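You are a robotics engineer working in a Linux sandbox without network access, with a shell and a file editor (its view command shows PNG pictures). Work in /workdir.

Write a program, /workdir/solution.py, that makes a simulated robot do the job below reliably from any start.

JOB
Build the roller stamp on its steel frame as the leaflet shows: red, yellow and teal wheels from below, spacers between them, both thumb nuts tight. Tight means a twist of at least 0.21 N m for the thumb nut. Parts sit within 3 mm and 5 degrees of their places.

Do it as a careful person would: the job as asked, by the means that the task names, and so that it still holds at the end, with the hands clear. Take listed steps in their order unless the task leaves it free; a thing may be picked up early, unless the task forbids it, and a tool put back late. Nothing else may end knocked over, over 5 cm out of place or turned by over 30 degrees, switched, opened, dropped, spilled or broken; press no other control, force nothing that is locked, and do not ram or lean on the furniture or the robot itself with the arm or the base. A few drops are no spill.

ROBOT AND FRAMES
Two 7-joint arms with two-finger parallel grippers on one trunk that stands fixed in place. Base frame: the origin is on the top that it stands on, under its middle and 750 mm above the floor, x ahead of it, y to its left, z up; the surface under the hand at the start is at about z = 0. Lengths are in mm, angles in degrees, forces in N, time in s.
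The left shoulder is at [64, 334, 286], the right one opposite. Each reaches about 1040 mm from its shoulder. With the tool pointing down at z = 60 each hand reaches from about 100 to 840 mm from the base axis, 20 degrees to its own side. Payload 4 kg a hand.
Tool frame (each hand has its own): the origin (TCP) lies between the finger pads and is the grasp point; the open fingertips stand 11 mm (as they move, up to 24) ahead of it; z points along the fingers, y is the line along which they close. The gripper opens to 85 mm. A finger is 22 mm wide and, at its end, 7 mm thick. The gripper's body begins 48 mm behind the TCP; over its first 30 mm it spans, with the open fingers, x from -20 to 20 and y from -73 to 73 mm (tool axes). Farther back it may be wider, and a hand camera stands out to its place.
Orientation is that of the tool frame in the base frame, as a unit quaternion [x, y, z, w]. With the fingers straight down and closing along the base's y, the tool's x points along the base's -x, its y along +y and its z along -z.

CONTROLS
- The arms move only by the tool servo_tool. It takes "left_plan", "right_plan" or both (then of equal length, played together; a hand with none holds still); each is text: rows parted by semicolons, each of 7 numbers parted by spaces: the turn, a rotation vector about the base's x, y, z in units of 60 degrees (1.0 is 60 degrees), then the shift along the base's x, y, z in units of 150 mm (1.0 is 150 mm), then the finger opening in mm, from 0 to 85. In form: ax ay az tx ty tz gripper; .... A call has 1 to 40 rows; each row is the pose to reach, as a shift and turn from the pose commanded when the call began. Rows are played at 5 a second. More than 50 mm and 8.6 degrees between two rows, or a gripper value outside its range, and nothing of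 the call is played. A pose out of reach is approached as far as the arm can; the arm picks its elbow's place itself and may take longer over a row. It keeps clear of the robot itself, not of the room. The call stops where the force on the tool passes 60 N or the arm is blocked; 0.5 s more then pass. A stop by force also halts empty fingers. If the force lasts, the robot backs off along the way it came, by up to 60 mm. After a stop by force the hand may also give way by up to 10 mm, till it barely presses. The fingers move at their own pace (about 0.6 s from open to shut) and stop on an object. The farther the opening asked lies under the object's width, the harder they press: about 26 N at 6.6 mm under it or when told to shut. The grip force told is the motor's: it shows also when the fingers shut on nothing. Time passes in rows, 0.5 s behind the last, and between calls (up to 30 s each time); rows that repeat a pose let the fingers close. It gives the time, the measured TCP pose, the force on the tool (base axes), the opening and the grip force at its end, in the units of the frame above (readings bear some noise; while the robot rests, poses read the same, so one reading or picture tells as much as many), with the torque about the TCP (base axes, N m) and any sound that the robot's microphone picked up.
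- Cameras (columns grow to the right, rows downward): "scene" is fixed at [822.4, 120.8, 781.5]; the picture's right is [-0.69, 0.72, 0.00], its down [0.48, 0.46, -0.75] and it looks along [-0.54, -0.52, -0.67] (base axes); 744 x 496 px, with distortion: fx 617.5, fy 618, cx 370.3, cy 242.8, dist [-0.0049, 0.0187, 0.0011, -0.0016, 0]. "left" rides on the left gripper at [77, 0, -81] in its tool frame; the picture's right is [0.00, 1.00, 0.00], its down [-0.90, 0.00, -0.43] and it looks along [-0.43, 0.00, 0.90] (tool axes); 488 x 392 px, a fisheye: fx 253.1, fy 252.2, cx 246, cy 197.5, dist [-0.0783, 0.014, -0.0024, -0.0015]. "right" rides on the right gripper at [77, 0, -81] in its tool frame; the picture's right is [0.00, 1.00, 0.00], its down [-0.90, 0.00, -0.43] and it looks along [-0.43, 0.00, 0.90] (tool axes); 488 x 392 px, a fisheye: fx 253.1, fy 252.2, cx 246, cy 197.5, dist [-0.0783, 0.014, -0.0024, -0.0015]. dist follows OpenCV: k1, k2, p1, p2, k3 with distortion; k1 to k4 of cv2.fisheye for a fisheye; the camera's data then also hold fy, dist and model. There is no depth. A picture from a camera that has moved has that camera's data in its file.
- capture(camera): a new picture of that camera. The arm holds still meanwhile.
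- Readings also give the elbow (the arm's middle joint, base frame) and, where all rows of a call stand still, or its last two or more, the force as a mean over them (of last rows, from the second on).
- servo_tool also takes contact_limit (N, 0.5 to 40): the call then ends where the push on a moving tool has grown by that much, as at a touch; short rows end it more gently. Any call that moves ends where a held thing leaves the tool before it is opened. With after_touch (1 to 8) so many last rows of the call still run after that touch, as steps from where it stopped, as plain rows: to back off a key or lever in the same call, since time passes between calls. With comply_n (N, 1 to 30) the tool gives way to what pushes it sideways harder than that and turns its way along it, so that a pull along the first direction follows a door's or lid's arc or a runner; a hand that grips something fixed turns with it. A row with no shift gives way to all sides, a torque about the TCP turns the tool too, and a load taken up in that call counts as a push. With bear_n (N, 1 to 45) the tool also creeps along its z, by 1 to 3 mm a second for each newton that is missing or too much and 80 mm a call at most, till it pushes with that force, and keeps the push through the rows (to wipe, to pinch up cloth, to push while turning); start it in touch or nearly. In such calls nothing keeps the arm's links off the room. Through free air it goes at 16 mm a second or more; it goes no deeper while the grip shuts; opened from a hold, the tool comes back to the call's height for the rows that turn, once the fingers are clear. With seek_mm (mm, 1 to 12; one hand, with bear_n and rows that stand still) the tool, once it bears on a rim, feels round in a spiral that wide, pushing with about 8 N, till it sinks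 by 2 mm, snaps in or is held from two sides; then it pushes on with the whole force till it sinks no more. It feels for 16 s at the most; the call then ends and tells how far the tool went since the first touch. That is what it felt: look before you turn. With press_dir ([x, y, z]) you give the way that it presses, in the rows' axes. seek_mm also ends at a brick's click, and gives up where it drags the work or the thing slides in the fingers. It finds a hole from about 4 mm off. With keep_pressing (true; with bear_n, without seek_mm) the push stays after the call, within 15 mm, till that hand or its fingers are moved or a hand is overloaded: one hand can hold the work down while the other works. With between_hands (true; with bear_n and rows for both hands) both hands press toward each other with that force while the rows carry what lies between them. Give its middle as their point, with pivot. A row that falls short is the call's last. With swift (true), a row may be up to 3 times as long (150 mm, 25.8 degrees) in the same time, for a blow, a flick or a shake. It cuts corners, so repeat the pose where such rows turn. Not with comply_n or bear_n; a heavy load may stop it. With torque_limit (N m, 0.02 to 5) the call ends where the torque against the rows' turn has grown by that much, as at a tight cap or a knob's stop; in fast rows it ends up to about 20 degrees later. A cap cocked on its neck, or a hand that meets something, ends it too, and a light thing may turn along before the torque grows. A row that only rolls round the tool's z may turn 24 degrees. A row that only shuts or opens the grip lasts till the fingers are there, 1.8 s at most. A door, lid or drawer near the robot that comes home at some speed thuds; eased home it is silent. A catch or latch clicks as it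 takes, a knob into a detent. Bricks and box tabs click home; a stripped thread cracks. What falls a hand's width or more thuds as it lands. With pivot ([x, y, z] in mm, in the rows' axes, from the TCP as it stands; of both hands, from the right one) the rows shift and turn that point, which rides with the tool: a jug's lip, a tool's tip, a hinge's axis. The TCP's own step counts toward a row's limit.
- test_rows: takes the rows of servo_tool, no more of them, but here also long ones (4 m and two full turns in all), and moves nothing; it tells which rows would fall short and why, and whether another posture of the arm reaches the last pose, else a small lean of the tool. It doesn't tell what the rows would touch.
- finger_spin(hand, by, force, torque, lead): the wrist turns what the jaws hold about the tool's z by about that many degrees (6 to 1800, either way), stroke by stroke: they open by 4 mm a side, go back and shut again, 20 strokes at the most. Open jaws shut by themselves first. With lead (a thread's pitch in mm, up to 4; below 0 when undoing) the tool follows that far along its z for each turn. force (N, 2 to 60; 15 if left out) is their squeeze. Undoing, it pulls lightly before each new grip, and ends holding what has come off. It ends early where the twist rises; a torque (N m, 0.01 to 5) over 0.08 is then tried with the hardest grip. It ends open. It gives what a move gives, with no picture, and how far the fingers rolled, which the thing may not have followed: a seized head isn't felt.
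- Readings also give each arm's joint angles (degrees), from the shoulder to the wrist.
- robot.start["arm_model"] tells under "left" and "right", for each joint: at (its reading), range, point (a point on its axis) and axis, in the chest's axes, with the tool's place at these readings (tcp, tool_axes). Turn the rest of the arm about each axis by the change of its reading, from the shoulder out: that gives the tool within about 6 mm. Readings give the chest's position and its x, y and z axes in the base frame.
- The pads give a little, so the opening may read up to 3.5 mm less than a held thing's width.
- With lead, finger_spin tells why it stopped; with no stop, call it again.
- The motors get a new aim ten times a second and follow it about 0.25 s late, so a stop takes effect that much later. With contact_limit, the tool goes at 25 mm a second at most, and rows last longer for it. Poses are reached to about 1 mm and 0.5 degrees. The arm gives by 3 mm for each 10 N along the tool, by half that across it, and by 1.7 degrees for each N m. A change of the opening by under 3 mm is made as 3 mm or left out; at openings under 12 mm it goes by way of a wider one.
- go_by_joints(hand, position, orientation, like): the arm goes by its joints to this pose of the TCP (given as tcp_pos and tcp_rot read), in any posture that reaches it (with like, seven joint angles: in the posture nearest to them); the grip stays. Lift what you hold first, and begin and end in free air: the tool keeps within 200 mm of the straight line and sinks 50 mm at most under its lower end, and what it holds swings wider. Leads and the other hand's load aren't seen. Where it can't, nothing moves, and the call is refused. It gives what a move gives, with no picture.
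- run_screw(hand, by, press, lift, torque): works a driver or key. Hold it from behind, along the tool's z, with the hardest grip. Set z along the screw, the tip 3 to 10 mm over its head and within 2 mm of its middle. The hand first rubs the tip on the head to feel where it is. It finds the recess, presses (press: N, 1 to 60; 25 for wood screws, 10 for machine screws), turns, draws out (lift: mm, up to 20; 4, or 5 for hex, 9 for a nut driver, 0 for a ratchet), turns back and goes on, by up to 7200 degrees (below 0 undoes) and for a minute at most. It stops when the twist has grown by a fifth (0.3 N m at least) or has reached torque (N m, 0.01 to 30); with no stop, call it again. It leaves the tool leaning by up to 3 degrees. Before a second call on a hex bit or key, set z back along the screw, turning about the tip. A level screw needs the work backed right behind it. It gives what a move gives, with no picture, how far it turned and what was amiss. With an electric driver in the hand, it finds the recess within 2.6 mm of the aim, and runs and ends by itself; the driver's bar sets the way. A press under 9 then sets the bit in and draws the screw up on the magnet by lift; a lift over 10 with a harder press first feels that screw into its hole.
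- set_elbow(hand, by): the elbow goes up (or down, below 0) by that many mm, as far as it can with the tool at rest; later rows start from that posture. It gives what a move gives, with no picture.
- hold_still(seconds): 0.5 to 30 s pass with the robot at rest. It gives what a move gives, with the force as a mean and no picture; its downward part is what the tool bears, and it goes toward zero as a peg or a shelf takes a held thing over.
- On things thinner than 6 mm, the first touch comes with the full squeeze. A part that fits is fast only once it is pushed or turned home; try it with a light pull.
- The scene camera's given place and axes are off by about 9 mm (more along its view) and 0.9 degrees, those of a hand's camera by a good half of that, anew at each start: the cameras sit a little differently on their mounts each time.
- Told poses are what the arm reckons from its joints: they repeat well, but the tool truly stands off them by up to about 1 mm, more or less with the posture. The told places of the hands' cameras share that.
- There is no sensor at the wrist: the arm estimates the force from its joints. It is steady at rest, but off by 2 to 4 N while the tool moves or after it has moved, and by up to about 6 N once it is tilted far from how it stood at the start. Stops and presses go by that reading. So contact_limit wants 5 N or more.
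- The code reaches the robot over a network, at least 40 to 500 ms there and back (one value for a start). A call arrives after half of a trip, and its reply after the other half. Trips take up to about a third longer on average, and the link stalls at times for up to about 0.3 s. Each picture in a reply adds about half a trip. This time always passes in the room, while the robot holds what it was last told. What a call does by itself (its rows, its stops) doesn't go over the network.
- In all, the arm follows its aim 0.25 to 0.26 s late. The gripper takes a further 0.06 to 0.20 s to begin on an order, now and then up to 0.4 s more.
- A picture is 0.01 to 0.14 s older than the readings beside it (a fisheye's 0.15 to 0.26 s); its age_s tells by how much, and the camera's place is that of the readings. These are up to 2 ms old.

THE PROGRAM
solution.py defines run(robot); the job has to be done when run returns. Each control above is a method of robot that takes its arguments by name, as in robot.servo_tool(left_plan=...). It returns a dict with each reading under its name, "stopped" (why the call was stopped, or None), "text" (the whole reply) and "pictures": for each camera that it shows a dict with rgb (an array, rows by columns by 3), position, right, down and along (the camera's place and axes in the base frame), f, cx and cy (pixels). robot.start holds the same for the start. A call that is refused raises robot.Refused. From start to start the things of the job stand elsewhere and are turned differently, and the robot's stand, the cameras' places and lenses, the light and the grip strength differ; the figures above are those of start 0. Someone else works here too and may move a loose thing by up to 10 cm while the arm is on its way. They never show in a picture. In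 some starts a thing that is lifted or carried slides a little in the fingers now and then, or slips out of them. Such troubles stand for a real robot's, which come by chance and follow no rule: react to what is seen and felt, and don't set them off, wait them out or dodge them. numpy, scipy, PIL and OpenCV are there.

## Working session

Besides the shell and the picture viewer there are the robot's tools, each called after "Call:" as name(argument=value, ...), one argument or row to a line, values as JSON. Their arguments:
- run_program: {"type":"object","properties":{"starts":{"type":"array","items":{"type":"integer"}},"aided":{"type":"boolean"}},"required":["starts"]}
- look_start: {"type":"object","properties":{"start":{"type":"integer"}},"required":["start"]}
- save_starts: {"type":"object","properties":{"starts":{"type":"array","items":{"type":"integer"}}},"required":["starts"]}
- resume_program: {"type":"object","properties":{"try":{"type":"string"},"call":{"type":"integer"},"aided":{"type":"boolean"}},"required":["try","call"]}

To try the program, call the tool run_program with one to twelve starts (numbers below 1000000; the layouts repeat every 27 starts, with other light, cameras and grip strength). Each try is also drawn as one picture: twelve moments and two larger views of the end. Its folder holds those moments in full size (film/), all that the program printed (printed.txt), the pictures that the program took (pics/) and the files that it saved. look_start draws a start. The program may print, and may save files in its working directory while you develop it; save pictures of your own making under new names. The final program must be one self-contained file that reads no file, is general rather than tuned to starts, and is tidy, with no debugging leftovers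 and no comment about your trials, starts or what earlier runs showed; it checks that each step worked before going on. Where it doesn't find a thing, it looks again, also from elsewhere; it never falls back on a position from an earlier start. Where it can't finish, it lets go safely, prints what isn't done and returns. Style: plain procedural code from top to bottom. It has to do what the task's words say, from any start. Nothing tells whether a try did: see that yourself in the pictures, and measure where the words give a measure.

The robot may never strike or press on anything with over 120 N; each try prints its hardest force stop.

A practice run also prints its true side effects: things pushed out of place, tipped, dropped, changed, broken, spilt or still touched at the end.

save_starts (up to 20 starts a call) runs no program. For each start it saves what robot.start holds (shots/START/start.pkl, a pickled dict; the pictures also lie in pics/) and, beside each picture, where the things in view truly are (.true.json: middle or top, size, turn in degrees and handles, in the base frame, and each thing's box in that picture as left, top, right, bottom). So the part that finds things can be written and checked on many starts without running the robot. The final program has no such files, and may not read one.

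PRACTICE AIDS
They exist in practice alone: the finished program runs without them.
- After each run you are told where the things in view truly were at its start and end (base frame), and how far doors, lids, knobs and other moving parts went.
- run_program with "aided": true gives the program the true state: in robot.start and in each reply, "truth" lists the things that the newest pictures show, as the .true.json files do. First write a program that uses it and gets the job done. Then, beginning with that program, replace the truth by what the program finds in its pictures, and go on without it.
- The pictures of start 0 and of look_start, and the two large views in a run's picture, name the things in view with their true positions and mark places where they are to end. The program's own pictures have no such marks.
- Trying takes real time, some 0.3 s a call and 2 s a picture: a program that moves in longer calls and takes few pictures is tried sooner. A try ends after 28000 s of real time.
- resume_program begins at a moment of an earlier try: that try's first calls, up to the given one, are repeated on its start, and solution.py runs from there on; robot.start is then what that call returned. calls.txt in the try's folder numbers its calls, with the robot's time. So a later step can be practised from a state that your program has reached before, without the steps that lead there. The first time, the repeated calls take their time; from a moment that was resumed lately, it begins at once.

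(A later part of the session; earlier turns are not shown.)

```bash
cd /workdir && ls && ls parts dev && wc -l parts/*.py && cat dev/mk && cat dev/tail.py
```

```text
dev
parts
pics
runs
shots
solution.py
start0
dev:
base.py
c1.py
cam.py
dims1.py
dims2.py
dims3.py
dv.py
ed.py
fitter.py
geo.py
kin.py
lay.py
lg
m1.png
m2.png
m3.png
mk
mont.py
off.py
old
t1.py
t2.py
t3.py
t4.py
t5.py
t6.py
tail.py
z1.py

parts:
1_geo.py
2_shapes.py
3_fit.py
4_find.py
5_move.py
6_plan.py
7_job.py
  164 parts/1_geo.py
  157 parts/2_shapes.py
  171 parts/3_fit.py
  230 parts/4_find.py
  248 parts/5_move.py
  183 parts/6_plan.py
  303 parts/7_job.py
 1456 total
#!/bin/bash
cd /workdir; cat parts/*.py > solution.py
[ "$1" = final ] || cat dev/tail.py >> solution.py
python3 -m pyflakes solution.py 2>/dev/null | grep -v redefinition; python3 -c "import ast;ast.parse(open('/workdir/solution.py').read())"; cat parts/*.py | awk 'length>120{print "long line", NR, length}'


# ======== development only
import time as _time, pickle as _pickle
_log = open('log.txt', 'w'); _T0 = _time.time(); _TRUTH = {}
np.set_printoptions(suppress=True, linewidth=220, precision=1)
_print = print
def log(*a):
    _log.write('%4d %5.0f ' % (_N[0], RIG['reply']['time_s']) + ' '.join(str(x) for x in a) + '\n'); _log.flush()
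def print(*a):
    _print(*a); log('PRINT', *a)
_N = [0]
_TRUE={'frame':'roller frame','red wheel':'red pattern','yellow wheel':'yellow pattern','teal wheel':'teal pattern','blue wheel':'blue pattern','spacer':'spacer','ink roller':'ink roller','handle':'roller handle','cheek plate':'cheek plate','thumb nut':'thumb nut','board':' board','rails':'zzz'}
def _err(item):
    c = carried(item['pose'], {'frame': (0, 0, 39), 'handle': (39, 0, 0)}.get(item['kind'], (0, 0, 0)))
    ts = [t for t in _TRUTH.get('now', []) if _TRUE[item['kind']] in t['name'] and 'centre' in t]
    if not ts: return ''
    t = min(ts, key=lambda t: np.linalg.norm(c - t['centre'])); e = c - t['centre']
    dy = wrapped(yaw_of(item['pose']) - t.get('yaw', 0)) if item['kind'] in ('frame', 'handle', 'cheek plate') else 0
    return 'ERR %s dyaw %.1f tilt %.0f/%s' % (e.round(1), dy, tilt_of(item['pose']), t.get('tilt'))
def _d(item):
    return '%s %s yaw %.1f tilt %.1f q %.2f m %.2f n %d %s' % (item['kind'], item['pose'][:3, 3].round(1), yaw_of(item['pose']), tilt_of(item['pose']), item.get('quality', 0), item.get('match', 0), item.get('shown', 0), '' if item.get('flat') else 'LEANS')
class _Spy:
    def __init__(self, robot): self._r = robot; self.start = robot.start; self.Refused = robot.Refused
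    def __getattr__(self, name):
        def call(**kw):
            r = getattr(self._r, name)(**kw); _N[0] += 1
            if name == 'capture':
                if 'truth' in r: _TRUTH['now'] = r['truth']
            elif name != 'test_rows':
                h = kw.get('hand') or ('left' if 'left_plan' in kw else 'right')
                extra = [l for l in r['text'].split('\n') if not l.startswith(('left_', 'right_', 'chest', 'time_s', 'left joints', 'right joints', 'stopped'))]
                if r['stopped'] or extra or name != 'servo_tool' or _VERBOSE:
                    log('   .', name, h, {k: v for k, v in kw.items() if 'plan' not in k and k != 'hand'}, r[h + '_tcp_pos'], 'F', r[h + '_force'], 'w', r[h + '_width'], 'Q', np.round(r[h + '_joint angles']).astype(int).tolist(), (r['stopped'] or '')[:90].replace('the force on the tool changed', 'touch'), ' | '.join(extra)[:200])
            return r
        return call
_VERBOSE = False
def _wrap(name, before=None, after=None):
    f = globals()[name]
    def g(*a, **k):
        if before: before(*a, **k)
        t = _time.process_time(); r = f(*a, **k); t = _time.process_time() - t
        if after: after(r, *a, **k)
        if t > 8: log('   slow', name, round(t))
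        return r
    globals()[name] = g
def _mv(m):
    if not m: return None
    return '%s cost %.2f grip %.2f w %d pick %s place %s at %s' % (m['hand'], m['cost'], m['grip']['cost'], m['grip']['width'], posture_of(m['hand'], m['start'] @ m['grip']['pose']).round(0) if 'start' in m else '', posture_of(m['hand'], m['goal'] @ m['grip']['pose']).round(0), m['goal'][:3, 3].round(0))
_wrap('follow', after=lambda r, t, v: log('  follow', r, len(v), _d(t), _err(t)))
_wrap('take', before=lambda p, m: log('TAKE', p['kind'], _mv(m)), after=lambda r, p, m: log('  took', r, width_of(m['hand'])))
_wrap('measure_grip', before=lambda h, v: _TRUTH.update(grip=HANDS[h]['grip']), after=lambda r, h, v: log('  grip', r, (inverse(HANDS[h]['grip'])[:3, 3] - inverse(_TRUTH['grip'])[:3, 3]).round(1), turn_between(inverse(_TRUTH['grip']), inverse(HANDS[h]['grip'])).round(1), _err(HANDS[h]['held'])))
_wrap('thread_on', after=lambda r, h, s, t: log('  thread', r, HANDS[h]['held']['pose'][:3, 3].round(1), 'seat', seat_of(s)[:3, 3].round(1)))
_wrap('put_down', before=lambda h, g: log('PUT', h, g[:3, 3].round(0), round(yaw_of(g))))
_wrap('survey', after=lambda r, *a: (log('SURVEY missing', missing(), [round(float(b['match']), 2) for b in BOARDS], [np.r_[MOUNTS[h][:3, 3], turn_between(np.eye(4), MOUNTS[h])].round(1).tolist() for h in MOUNTS]), [log('     ', _d(t)) for t in THINGS if t['kind'] != 'rails' and (t['quality'] < 0.52 or not t['flat'])]))
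_wrap('look_around', before=lambda p: log('AROUND', np.round(p)), after=lambda r, p: log('  missing', missing()))
_wrap('choose_site', after=lambda r: log('SITE', r[:3, 3], round(yaw_of(r))))
_wrap('within_reach', after=lambda r, h, t: r or log('  UNREACHABLE', h, t[:3, 3].round(), posture_of(h, t).round()))
_wrap('see_nut', after=lambda r, s, v: log('  nut', s[1], r.round(1), 'post', seat_of(s)[:2, 3].round(1), _err({'kind': 'thumb nut', 'pose': pose_of(r)})))
_wrap('move_aside'); _wrap('best_move')
def _save(tag):
    _pickle.dump(dict(THINGS=THINGS, BOARDS=BOARDS, BUILT=BUILT, MOUNTS=MOUNTS, HANDS=HANDS, frame=FORMS['frame'], site=RIG.get('site'), reply={k: v for k, v in RIG['reply'].items() if k != 'pictures'}), open('state_%03d.pkl' % _N[0], 'wb'))
_wrap('work_at', before=lambda t, *a: (log('==== WORK', t.__name__, *a), _save(t.__name__)))
_wrap('look', after=lambda r, h: _save('look'))
_run = run
def run(robot):
    try:
        _run(_Spy(robot))
    except Exception:
        import traceback; log(traceback.format_exc()); _print(traceback.format_exc()[-300:])
    log('END real', round(_time.time() - _T0), 'cpu', round(_time.process_time()))
```

```bash
cd /workdir && cat parts/1_geo.py parts/2_shapes.py parts/3_fit.py
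```

```text
"""Builds the roller stamp: red, yellow and teal wheels with spacers between them on the axle, the ink
roller, the handle, the cheek plate and two thumb nuts. Lengths are in mm and angles in degrees."""
from collections import Counter
from functools import lru_cache
from itertools import takewhile

import cv2
import numpy as np
from scipy.ndimage import binary_fill_holes
from scipy.spatial.transform import Rotation

UP = np.array([0.0, 0.0, 1.0])


# ---------------------------------------------------------------- poses, as 4 x 4 matrices

def pose_of(place=(0, 0, 0), turn=(0, 0, 0)):
    pose = np.eye(4)
    pose[:3, :3] = cv2.Rodrigues(np.radians(np.array(turn, float)))[0]
    pose[:3, 3] = place
    return pose


def level(x, y, z, yaw=0.0):
    return pose_of((x, y, z), (0, 0, yaw))


def shifted(pose, by):
    moved = pose.copy()
    moved[:3, 3] += by
    return moved


def raised(pose, height):
    return shifted(pose, height * UP)


def turned(pose, turn):
    """The pose turned where it stands, by a rotation vector in the base's axes."""
    moved = pose_of(turn=turn) @ pose
    moved[:3, 3] = pose[:3, 3]
    return moved


def inverse(pose):
    return np.linalg.inv(pose)


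def carried(pose, points):
    return np.asarray(points, float) @ pose[:3, :3].T + pose[:3, 3]


def turn_between(first, second):
    return Rotation.from_matrix(second[:3, :3] @ first[:3, :3].T).as_rotvec(degrees=True)


def offset_of(first, second):
    """How far two poses are apart, and by how much they are turned against each other."""
    return np.linalg.norm(second[:3, 3] - first[:3, 3]), np.linalg.norm(turn_between(first, second))


def turn_onto(first, second):
    """The smallest turn that brings one direction onto another."""
    axis = np.cross(first, second)
    return unit(axis) * np.degrees(np.arctan2(np.linalg.norm(axis), np.dot(first, second)))


def yaw_of(pose):
    return np.degrees(np.arctan2(pose[1, 0], pose[0, 0]))


def tilt_of(pose):
    return np.degrees(np.arccos(min(1, abs(pose[2, 2]))))


def heading(angle):
    return np.array([np.cos(np.radians(angle)), np.sin(np.radians(angle)), 0])


def wrapped(angle):
    return (angle + 180) % 360 - 180


def unit(vectors):
    return vectors / (np.linalg.norm(vectors, axis=-1, keepdims=True) + 1e-12)


def apart(first, second):
    return np.linalg.norm(first[:2, 3] - second[:2, 3])


def grid(*axes):
    return np.stack(np.meshgrid(*axes, indexing='ij'), -1).reshape(-1, len(axes)).astype(float)


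def circle(radius, z=0.0, count=16):
    return np.array([radius * heading(angle) + z * UP for angle in np.arange(count) * 360 / count])


# ---------------------------------------------------------------- solids

def box(middle, half):
    return {'round': False, 'pose': pose_of(middle), 'half': np.array(half, float)}


def rod(middle, radius, half, turn=(0, 0, 0)):
    return {'round': True, 'pose': pose_of(middle, turn), 'half': np.array([radius, radius, half], float)}


def placed(solids, pose):
    return [dict(solid, pose=pose @ solid['pose']) for solid in solids]


def local_to(solid, points):
    return (points - solid['pose'][:3, 3]) @ solid['pose'][:3, :3]


def clearance(points, solids):
    """The least distance of the points from the solids; below 0 where one is inside."""
    least, low, high = 60.0, points.min(0, initial=1e4), points.max(0, initial=-1e4)
    for solid in solids:
        middle, reach = solid['pose'][:3, 3], np.abs(solid['pose'][:3, :3]) @ solid['half']
        if max((low - middle - reach).max(), (middle - reach - high).max()) >= max(least, 0):
            continue
        local = np.abs(local_to(solid, points))
        if solid['round']:
            local[:, :2] = np.hypot(local[:, :1], local[:, 1:2]) * [1, 0] - [0, 1e3]
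        out = local - solid['half']
        least = min(least, np.min(np.linalg.norm(np.maximum(out, 0), axis=1) + np.minimum(out.max(1), 0)))
    return least


def hidden(points, eye, solids, shrink=0.15):
    """Which points have one of the solids between them and the eye."""
    if len(points) == 0 or not solids:
        return np.zeros(len(points), bool)
    poses, half = np.array([s['pose'] for s in solids]), np.array([s['half'] for s in solids]) - shrink
    sights, middles = unit(points - eye), poses[:, :3, 3] - eye
    near = np.max(middles @ sights.T, 1) ** 2 > np.sum(middles ** 2 - half ** 2, 1)
    poses, half, rounds = poses[near], half[near, None], np.array([s['round'] for s in solids])[near, None]
    start = (points - poses[:, None, :3, 3]) @ poses[:, :3, :3]
    way = (eye - points) @ poses[:, :3, :3] + 1e-9
    first, second = (-half - start) / way, (half - start) / way
    enter, leave = np.minimum(first, second), np.maximum(first, second)
    (x, y), (dx, dy) = start.transpose(2, 0, 1)[:2], way.transpose(2, 0, 1)[:2]
    a, b = dx * dx + dy * dy, x * dx + y * dy
    root = np.sqrt(np.maximum(b * b - a * (x * x + y * y - half[..., 0] ** 2), 0))
    enters = np.maximum(np.where(rounds, (-b - root) / a, np.maximum(enter[..., 0], enter[..., 1])), enter[..., 2])
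    leaves = np.minimum(np.where(rounds, (-b + root) / a, np.minimum(leave[..., 0], leave[..., 1])), leave[..., 2])
    return np.any(np.maximum(enters, 0) < np.minimum(leaves, 1), 0)


def skin_of(solid, step=7.0):
    """Points on the surface of a solid."""
    spans = [np.linspace(-half, half, int(2 * half / step) + 2) for half in solid['half']]
    if solid['round']:
        radius = solid['half'][0]
        points = np.concatenate([circle(radius, z, int(6.3 * radius / step) + 4) for z in spans[2]])
    else:
        points = grid(*spans)
        points = points[np.any(np.abs(points) > solid['half'] - 1e-6, 1)]
    return carried(solid['pose'], points)


# ---------------------------------------------------------------- the parts of the kit

AXLE, PIN, DOWEL, STUD = -54.0, -13.5, 26.0, 58.0     # places of the posts along the frame
POST_TOPS = {AXLE: 78.0, PIN: 66.0, DOWEL: 27.5, STUD: 78.0}
BOARD_TOP, RAIL_TOP = 8.0, 17.0
ON_ITS_SIDE = (90, 0, 0)
GREYS = (-80, 280)

# The leaflet's steps: the part, its middle along and above the frame, and the top of the post that it meets first.
STEPS = [('red wheel', AXLE, 11, 78), ('spacer', AXLE, 21.5, 78), ('yellow wheel', AXLE, 32, 78),
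         ('spacer', AXLE, 42.5, 78), ('teal wheel', AXLE, 53, 78), ('ink roller', PIN, 31.5, 66),
         ('handle', (DOWEL + STUD) / 2, 32.25, 78), ('cheek plate', 0, 62.5, 78),
         ('thumb nut', STUD, 80, 78), ('thumb nut', AXLE, 80, 78)]
NUT_HOME = 72.3     # the middle of a nut that is screwed down
PITCH, TWIST = 1.25, 0.4        # the nuts' thread, and the twist in N m that leaves them tight with a margin
KIT = ['red wheel', 'yellow wheel', 'teal wheel', 'blue wheel', 'ink roller', 'cheek plate', 'frame', 'handle',
       'thumb nut', 'thumb nut', 'spacer', 'spacer']


def circle_edge(x, z, radius, facing, rim=False):
    """Rows of point, tangent and the normals of the two faces that meet there."""
    out = circle(1, count=int(max(20, 2.6 * radius)))
    face = np.tile(facing * UP, (len(out), 1))
    return np.stack([out * radius + (x, 0, z), np.cross(UP, out), face, out if rim else face], 1)


def box_edges(solid):
    edges, half, axes = [], solid['half'], np.eye(3)
    for k in np.flatnonzero(half >= 5):
        i, j = (k + 1) % 3, (k + 2) % 3
        for a, b, s in grid((-1, 1), (-1, 1), np.linspace(2 - half[k], half[k] - 2, int(min(half[k] / 1.5, 45)))):
            point = solid['pose'][:3, 3] + s * axes[k] + a * half[i] * axes[i] + b * half[j] * axes[j]
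            edges.append([point, axes[k], a * axes[i], b * axes[j]])
    return np.array(edges)


def outline(half=None, circles=()):
    """A face's outline from above: complex points and the squares of their tangents."""
    points, tangents = [], []
    for x, radius in circles:
        out = np.exp(2j * np.pi * np.linspace(0, 1, int(8 * max(radius, 8)), endpoint=False))
        points.append(x + radius * out)
        tangents.append(-out ** 2)
    for along, across, way in ((*half, 1), (*half[::-1], 1j)) if half else ():
        points.append(way * (grid(np.arange(-along, along, 0.8), (-across, across)) @ [1, 1j]))
        tangents.append(np.full(len(points[-1]), way ** 2))
    return np.concatenate(points), np.concatenate(tangents)


def rest(middle, face, lines, turns=(0,), turn=(0, 0, 0)):
    """A way to lie: heights of the origin and of the outlined face, and the yaws with the same outline."""
    return {'pose': pose_of((0, 0, middle), turn), 'face': face, 'outline': lines, 'turns': turns}


def form(solids, circles=(), spots=None, hues=GREYS, saturations=(0, 1), rests=(), twins=(np.eye(4),)):
    """Solids and edges of a part, spots on it with their range of colour, and the turns that leave it the same."""
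    return {'solids': solids, 'spots': spots, 'hues': hues, 'saturations': saturations, 'rests': rests,
            'edges': np.concatenate([box_edges(s) for s in solids if not s['round']] + list(circles)),
            'skin': np.concatenate([skin_of(solid) for solid in solids]), 'twins': twins, 'round': len(twins) > 2}


def ring_form(radius, half, marks, coloured, hues, saturations):
    circles = [circle_edge(0, s * half, r, s, r == radius) for r in (*marks, radius) for s in (1, -1)]
    spots = [circle(coloured, s * half) for s in (1, -1)]
    rests = [rest(half, 2 * half, outline(circles=[(0, r) for r in (*marks, radius)]))]
    if half > radius:
        spots += [circle(radius, s * half / 2) for s in (1, -1)]
        rests.append(rest(radius, radius, outline((radius, half)), turn=ON_ITS_SIDE))
    twins = [pose_of(turn=(flip, 0, 0)) @ level(0, 0, 0, yaw) for flip in (0, 180) for yaw in range(0, 360, 15)]
    return form([rod((0, 0, 0), radius, half)], circles, np.concatenate(spots), hues, saturations, rests, twins)


def frame_form():
    posts = [rod((x, 0, (top + 4) / 2), 3.85, (top - 6) / 2) for x, top in POST_TOPS.items()]
    circles = [circle_edge(x, z, r, 1) for x, top in POST_TOPS.items() for z, r in ((5, 3.9), (top, 2.9))]
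    return form([box((0, 0, 2.5), (71.6, 23.5, 2.5))] + posts, circles, grid(np.linspace(-64, 64, 9), (-15, 15), (5,)),
                GREYS, (0, 0.22), [rest(0, 5, outline((71.6, 23.5)), (0, 180))])


def handle_form():
    grip = [rod((x, 0, 0), radius, half, (0, 90, 0))
            for x, radius, half in ((39, 8.4, 7), (52, 10.6, 6), (78, 12.7, 20), (103, 10.5, 6))]
    circles = [circle_edge(x, s * 27.25, 4.75, s) for x in (-16, 16) for s in (1, -1)]
    spots = [grid((-26, 0, 26), (-8, 8), (-27.25, 27.25)), grid((-20, 0, 20), (-14, 14), (-14, 14))]
    spots += [circle(12.7, x, 8)[:, ::-1] for x in (64, 74, 84, 94)]
    return form([box((0, 0, 0), (32, 14, 27.25))] + grip, circles, np.concatenate(spots), (12, 48), (0.17, 0.8),
                [rest(27.25, 54.5, outline((32, 14), [(-16, 4.75), (16, 4.75)]), (0, 180)),
                 rest(14, 28, outline((32, 27.25)), (0, 180), ON_ITS_SIDE)], [np.eye(4), pose_of(turn=(180, 0, 0))])


def plate_form():
    circles = [circle_edge(x, s * 3, 4.85, s) for x in (AXLE, PIN, STUD) for s in (1, -1)]
    return form([box((0, 0, 0), (72, 24, 3))], circles, grid((-66, -34, 4, 22, 40), (-12, 0, 12), (-3, 3)),
                GREYS, (0, 0.26), [rest(3, 6, outline((72, 24)), (0, 180))])


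FORMS = {
    'frame': frame_form(),
    'red wheel': ring_form(26, 6, (4.2, 24.7), 8, (-18, 14), (0.25, 1)),
    'yellow wheel': ring_form(26, 6, (4.2, 24.7), 8, (37, 62), (0.3, 1)),
    'teal wheel': ring_form(26, 6, (4.2, 24.7), 8, (155, 200), (0.2, 1)),
    'blue wheel': ring_form(26, 6, (4.2, 24.7), 8, (208, 240), (0.22, 1)),
    'spacer': ring_form(12, 4.5, (4.1,), 8, GREYS, (0, 0.24)),
    'ink roller': ring_form(14, 26.5, (4.2, 8.5), 11.3, (230, 280), (0.25, 1)),
    'handle': handle_form(),
    'cheek plate': plate_form(),
    'thumb nut': ring_form(14.7, 7, (3.9,), 9.5, (33, 70), (0.2, 1)),
    'board': form([box((0, 0, 0), (105, 135, 4))], hues=(15, 45), saturations=(0.18, 0.6)),
    'rails': form([box((x, 0, -7.5), (5, 38, 4.5)) for x in (-45, 45)]),
}


def assembly_form(steps):
    """The form of the frame with the parts of these steps on it."""
    whole = frame_form()
    for kind, along, height, _ in steps:
        part, place = FORMS[kind], np.array([along, 0, height])
        whole['solids'] += placed(part['solids'], pose_of(place))
        whole['edges'] = np.concatenate([whole['edges'], part['edges'] + np.outer((1, 0, 0, 0), place)])
        whole['skin'] = np.concatenate([whole['skin'], part['skin'] + place])
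        if kind == 'cheek plate':
            whole['spots'] = np.concatenate([whole['spots'], part['spots'] + place])
            whole['rests'][0]['face'] = height + 3
    return whole


# ---------------------------------------------------------------- the robot and its table

SHOULDERS = {'left': np.array([60.0, 330.0, 286.0]), 'right': np.array([60.0, -330.0, 286.0])}
UPPER_ARM, FOREARM, WRIST = 420.8, 314.3, 309.4
COLUMNS = [rod((60, y, 170), 47, 170) for y in (330, -330)] + [rod((0, 0, 30), 56, 30), rod((0, 0, 400), 45, 400)]
BENCH = np.array([[20.0, -860.0], [425.0, 90.0]])       # the part of the table that both hands can look over


def finger_reach(opening):
    """How far the fingertips stand ahead of the TCP."""
    return np.sqrt(57.15 ** 2 - (opening / 2 - 6.2) ** 2) - 33.15


def gripper_solids(opening):
    tip, side = finger_reach(opening), opening / 2
    solids = [box((0, 0, -70), (21, 34, 22))]
    for s in (-1, 1):
        solids += [box((0, s * (side + 4), tip - 19), (11, 4, 19)), box((0, s * (side + 9), tip - 24), (9, 5, 12)),
                   box((0, s * (side + 13), tip - 36), (14, 7, 10)),
                   box((0, s * (side + 16), tip - 48), (19.5, 15, 9)),
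                   box((0, s * (side / 4 + 38), -66), (19.5, 21, 26))]
    return solids


@lru_cache(None)
def hand_skin(opening):
    """Points all over the gripper, its camera and the wrist, in the tool's axes."""
    behind = [box((62, 0, -93), (36, 22, 22)), rod((0, 0, -125), 43, 35), rod((0, 0, -240), 48, 80)]
    return np.concatenate([skin_of(solid) for solid in gripper_solids(opening)] + [skin_of(s, 12) for s in behind])


# ---------------------------------------------------------------- the hand cameras

MOUNTS = {'left': np.eye(4), 'right': np.eye(4)}        # how each camera sits off its told place


def view_of(picture, hand, tool, opening):
    """A picture with its camera's data and a mask of where the hand leaves the sight free."""
    told = np.eye(4)
    told[:3, :3] = Rotation.from_matrix(np.transpose([picture[k] for k in ('right', 'down', 'along')])).as_matrix()
    told[:3, 3] = picture['position']
    view = {'hand': hand, 'told': told, 'image': cv2.GaussianBlur(np.asarray(picture['rgb'], np.float32), (0, 0), 0.6),
            'bend': [*picture['dist'][::-1], 1], 'focal': np.array([picture['f'], picture['fy']]),
            'centre': np.array([picture['cx'], picture['cy']])}
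    free = np.zeros(view['image'].shape[:2], np.uint8)
    cv2.circle(free, tuple(int(c) for c in view['centre']), int(0.95 * picture['f']), 1, -1)
    for solid in placed(gripper_solids(opening), tool):
        cv2.fillConvexPoly(free, cv2.convexHull(np.int32(np.rint(pixels_of(view, skin_of(solid, 15))))), 0)
    view['free'] = cv2.erode(free, np.ones((7, 7)), borderType=cv2.BORDER_CONSTANT, borderValue=0) > 0
    return view


def camera_of(view):
    return view['told'] @ MOUNTS[view['hand']]


def pixels_of(view, points):
    local = carried(inverse(camera_of(view)), points)
    across = np.hypot(local[..., 0], local[..., 1]) + 1e-9
    angle = np.arctan2(across, local[..., 2])
    bent = angle * np.polyval(view['bend'], np.minimum(angle, 1.2) ** 2)
    return local[..., :2] * (bent / across)[..., None] * view['focal'] + view['centre']


def in_sight(view, points, solids=()):
    """Which points are in the picture and not behind the fingers or the solids."""
    columns, rows = np.clip(pixels_of(view, points), 0, np.array(view['free'].shape[::-1]) - 1).astype(int).T
    seen = view['free'][rows, columns]
    seen[seen] = ~hidden(points[seen], camera_of(view)[:3, 3], solids, -0.8)
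    return seen


def sampled(image, pixels):
    rows = pixels.reshape(len(pixels), -1, 2).astype(np.float32)
    return cv2.remap(image, rows, None, cv2.INTER_LINEAR).reshape(*pixels.shape[:-1], -1)


# ---------------------------------------------------------------- fitting parts to the edges in pictures

THINGS = []     # all that is known to lie on the table: kind and pose of each
BOARDS = []     # the wooden boards under them
BUILT = []      # the steps whose parts are on the frame and count as a part of it


def form_of(thing):
    return FORMS[thing['kind']]


def solids_of(*things):
    return [solid for thing in things for solid in placed(form_of(thing)['solids'], thing['pose'])]


def skin_at(thing, pose=None):
    return carried(thing['pose'] if pose is None else pose, form_of(thing)['skin'])


def all_but(*skipped):
    return [thing for thing in THINGS if not any(thing is other for other in skipped)]


def neighbours(item, skipped=()):
    """The other things that are near enough to hide or touch this one."""
    return [thing for thing in all_but(item, *skipped) if apart(thing['pose'], item['pose']) < 190]


def visible_edges(view, item, others):
    """Points and tangents of the edges and outlines of a part that this view shows."""
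    eye = carried(inverse(item['pose']), camera_of(view)[:3, 3])
    edges, solids = form_of(item)['edges'], form_of(item)['solids']
    sight = unit(eye - edges[:, 0])
    found = [edges[np.maximum(np.sum(sight * edges[:, 2], 1), np.sum(sight * edges[:, 3], 1)) > 0.12, :2]]
    for solid in solids:
        (x, y, _), (radius, _, half) = local_to(solid, eye), solid['half']
        if solid['round'] and half > 6.5 and np.hypot(x, y) > 1.5 * radius:
            along = np.outer(np.linspace(1.5 - half, half - 1.5, int(half / 1.2)), UP)
            for angle in np.degrees(np.arctan2(y, x) + np.arccos(radius / np.hypot(x, y)) * np.array([-1, 1])):
                line = carried(solid['pose'], along + radius * heading(angle))
                found.append(np.stack([line, np.tile(solid['pose'][:3, 2], (len(line), 1))], 1))
    found = np.concatenate(found)
    found = found[in_sight(view, carried(item['pose'], found[:, 0]), others)]
    found = found[~hidden(found[:, 0], eye, solids)]
    return carried(item['pose'], found[:, 0]), found[:, 1] @ item['pose'][:3, :3].T


def edge_offsets(view, points, tangents, reach):
    """Searches across each edge: its offset in pixels, a weight for its contrast, and pixels moved per mm."""
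    pixels = pixels_of(view, points)
    slope = (pixels_of(view, points[:, None] + 0.1 * np.eye(3)) - pixels[:, None]) / 0.1
    along = unit(np.einsum('nk,nkj->nj', tangents, slope))
    across = along[:, ::-1] * [1, -1]
    steps = np.arange(-np.ceil(reach) - 1.5, np.ceil(reach) + 1.6, 0.5)
    line = pixels[:, None] + steps[:, None] * across[:, None]
    profile = sum(sampled(view['image'], line + s * along[:, None]) for s in (-1, 0, 1)) / 3
    rise = np.linalg.norm(profile[:, 4:] - profile[:, :-4], axis=2)
    middle, before, after = rise[:, 1:-1], rise[:, :-2], rise[:, 2:]
    peaks = np.sqrt(middle) * (middle >= before) * (middle >= after) * np.exp(-0.5 * (steps[3:-3] / reach) ** 2)
    best, rows = peaks.argmax(1), np.arange(len(points))
    a, b, c = before[rows, best], middle[rows, best], after[rows, best]
    offset = steps[3:-3][best] + 0.25 * np.clip((c - a) / np.maximum(2 * b - a - c, 1e-6), -1, 1)
    light = np.linalg.norm(profile[rows, best + 3], axis=1)
    contrast = (peaks[rows, best] > 0) * np.maximum(b - 2.5, 0) / (light + 40)
    return offset, contrast ** 2 / (contrast ** 2 + 0.06 ** 2), np.einsum('nj,nkj->nk', across, slope)


def fit(items, views, give, reaches=(5, 3, 2, 1.3), axes=np.eye(3), skipped=(), mounts_too=False):
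    """Moves each item onto its edges in the views, and if asked the cameras' mounts too.

    give says how far an item may be off, along and about the axes. Sets 'match' (0 to 1) and 'shown'."""
    hands = list(MOUNTS)
    spread = np.concatenate([np.tile(give, len(items)), np.tile(mounts_too * np.array([5, 5, 5, 0.8, 0.8, 0.8]), 2)])
    prior, moved = 1 / np.maximum(spread, 1e-4) ** 2, np.zeros(len(spread))
    for item in items:
        item['match'], item['shown'] = 0.0, 0
    for reach in reaches:
        terms = []
        for k, item in enumerate(items):
            others = solids_of(*neighbours(item, skipped))
            for view in views:
                points, tangents = visible_edges(view, item, others)
                if len(points) == 0:
                    continue
                offset, weight, slope = edge_offsets(view, points, tangents, reach)
                row, camera = np.zeros((len(points), len(spread))), camera_of(view)
                for slot, origin, ways in ((k, item['pose'][:3, 3], axes),
                                           (len(items) + hands.index(view['hand']), camera[:3, 3], -camera[:3, :3])):
                    row[:, 6 * slot:6 * slot + 6] = np.hstack([slope @ ways,
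                                                               np.radians(np.cross(points - origin, slope)) @ ways])
                terms.append((row, offset, weight, np.full(len(row), k)))
        if not terms:
            return
        rows, offsets, weights, owners = map(np.concatenate, zip(*terms))
        step = np.zeros(len(spread))
        for scale in np.array([1, 0.6, 0.35, 0.25, 0.25]) * max(reach, 1.8):
            trust = weights / (1 + ((offsets - rows @ step) / scale) ** 2) ** 2
            step = np.linalg.solve(rows.T @ (rows * trust[:, None]) + np.diag(prior),
                                   rows.T @ (trust * offsets) - prior * moved)
        moved += step
        agree, steps = weights * np.exp(-0.5 * ((offsets - rows @ step) / 0.7) ** 2), step.reshape(-1, 2, 3)
        for k, item in enumerate(items):
            item['pose'] = turned(shifted(item['pose'], axes @ steps[k, 0]), axes @ steps[k, 1])
            item['shown'] = int(np.sum(owners == k))
            item['match'] = np.sum(agree[owners == k]) / (item['shown'] + 5)
        for hand, (shift, turn) in zip(hands, steps[-2:]) if mounts_too else ():
            MOUNTS[hand] = MOUNTS[hand] @ pose_of(shift, turn)


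def has_colour(colours, shape):
    hue, saturation, _ = cv2.cvtColor(colours[None].astype(np.float32), cv2.COLOR_RGB2HSV)[0].T
    (low, high), (least, most) = shape['hues'], shape['saturations']
    return ((hue - low) % 360 <= high - low) & (saturation >= least) & (saturation <= most)


def likeness(item, views, skipped=()):
    """The share of a part's spots in sight that have its colour."""
    spots, others, right = carried(item['pose'], form_of(item)['spots']), solids_of(*neighbours(item, skipped)), []
    for view in views:
        seen = in_sight(view, spots, others) & ~hidden(spots, camera_of(view)[:3, 3], solids_of(item))
        if seen.any():
            right.extend(has_colour(sampled(view['image'], pixels_of(view, spots[seen])), form_of(item)))
    return np.mean(right) if right else 0.0
```

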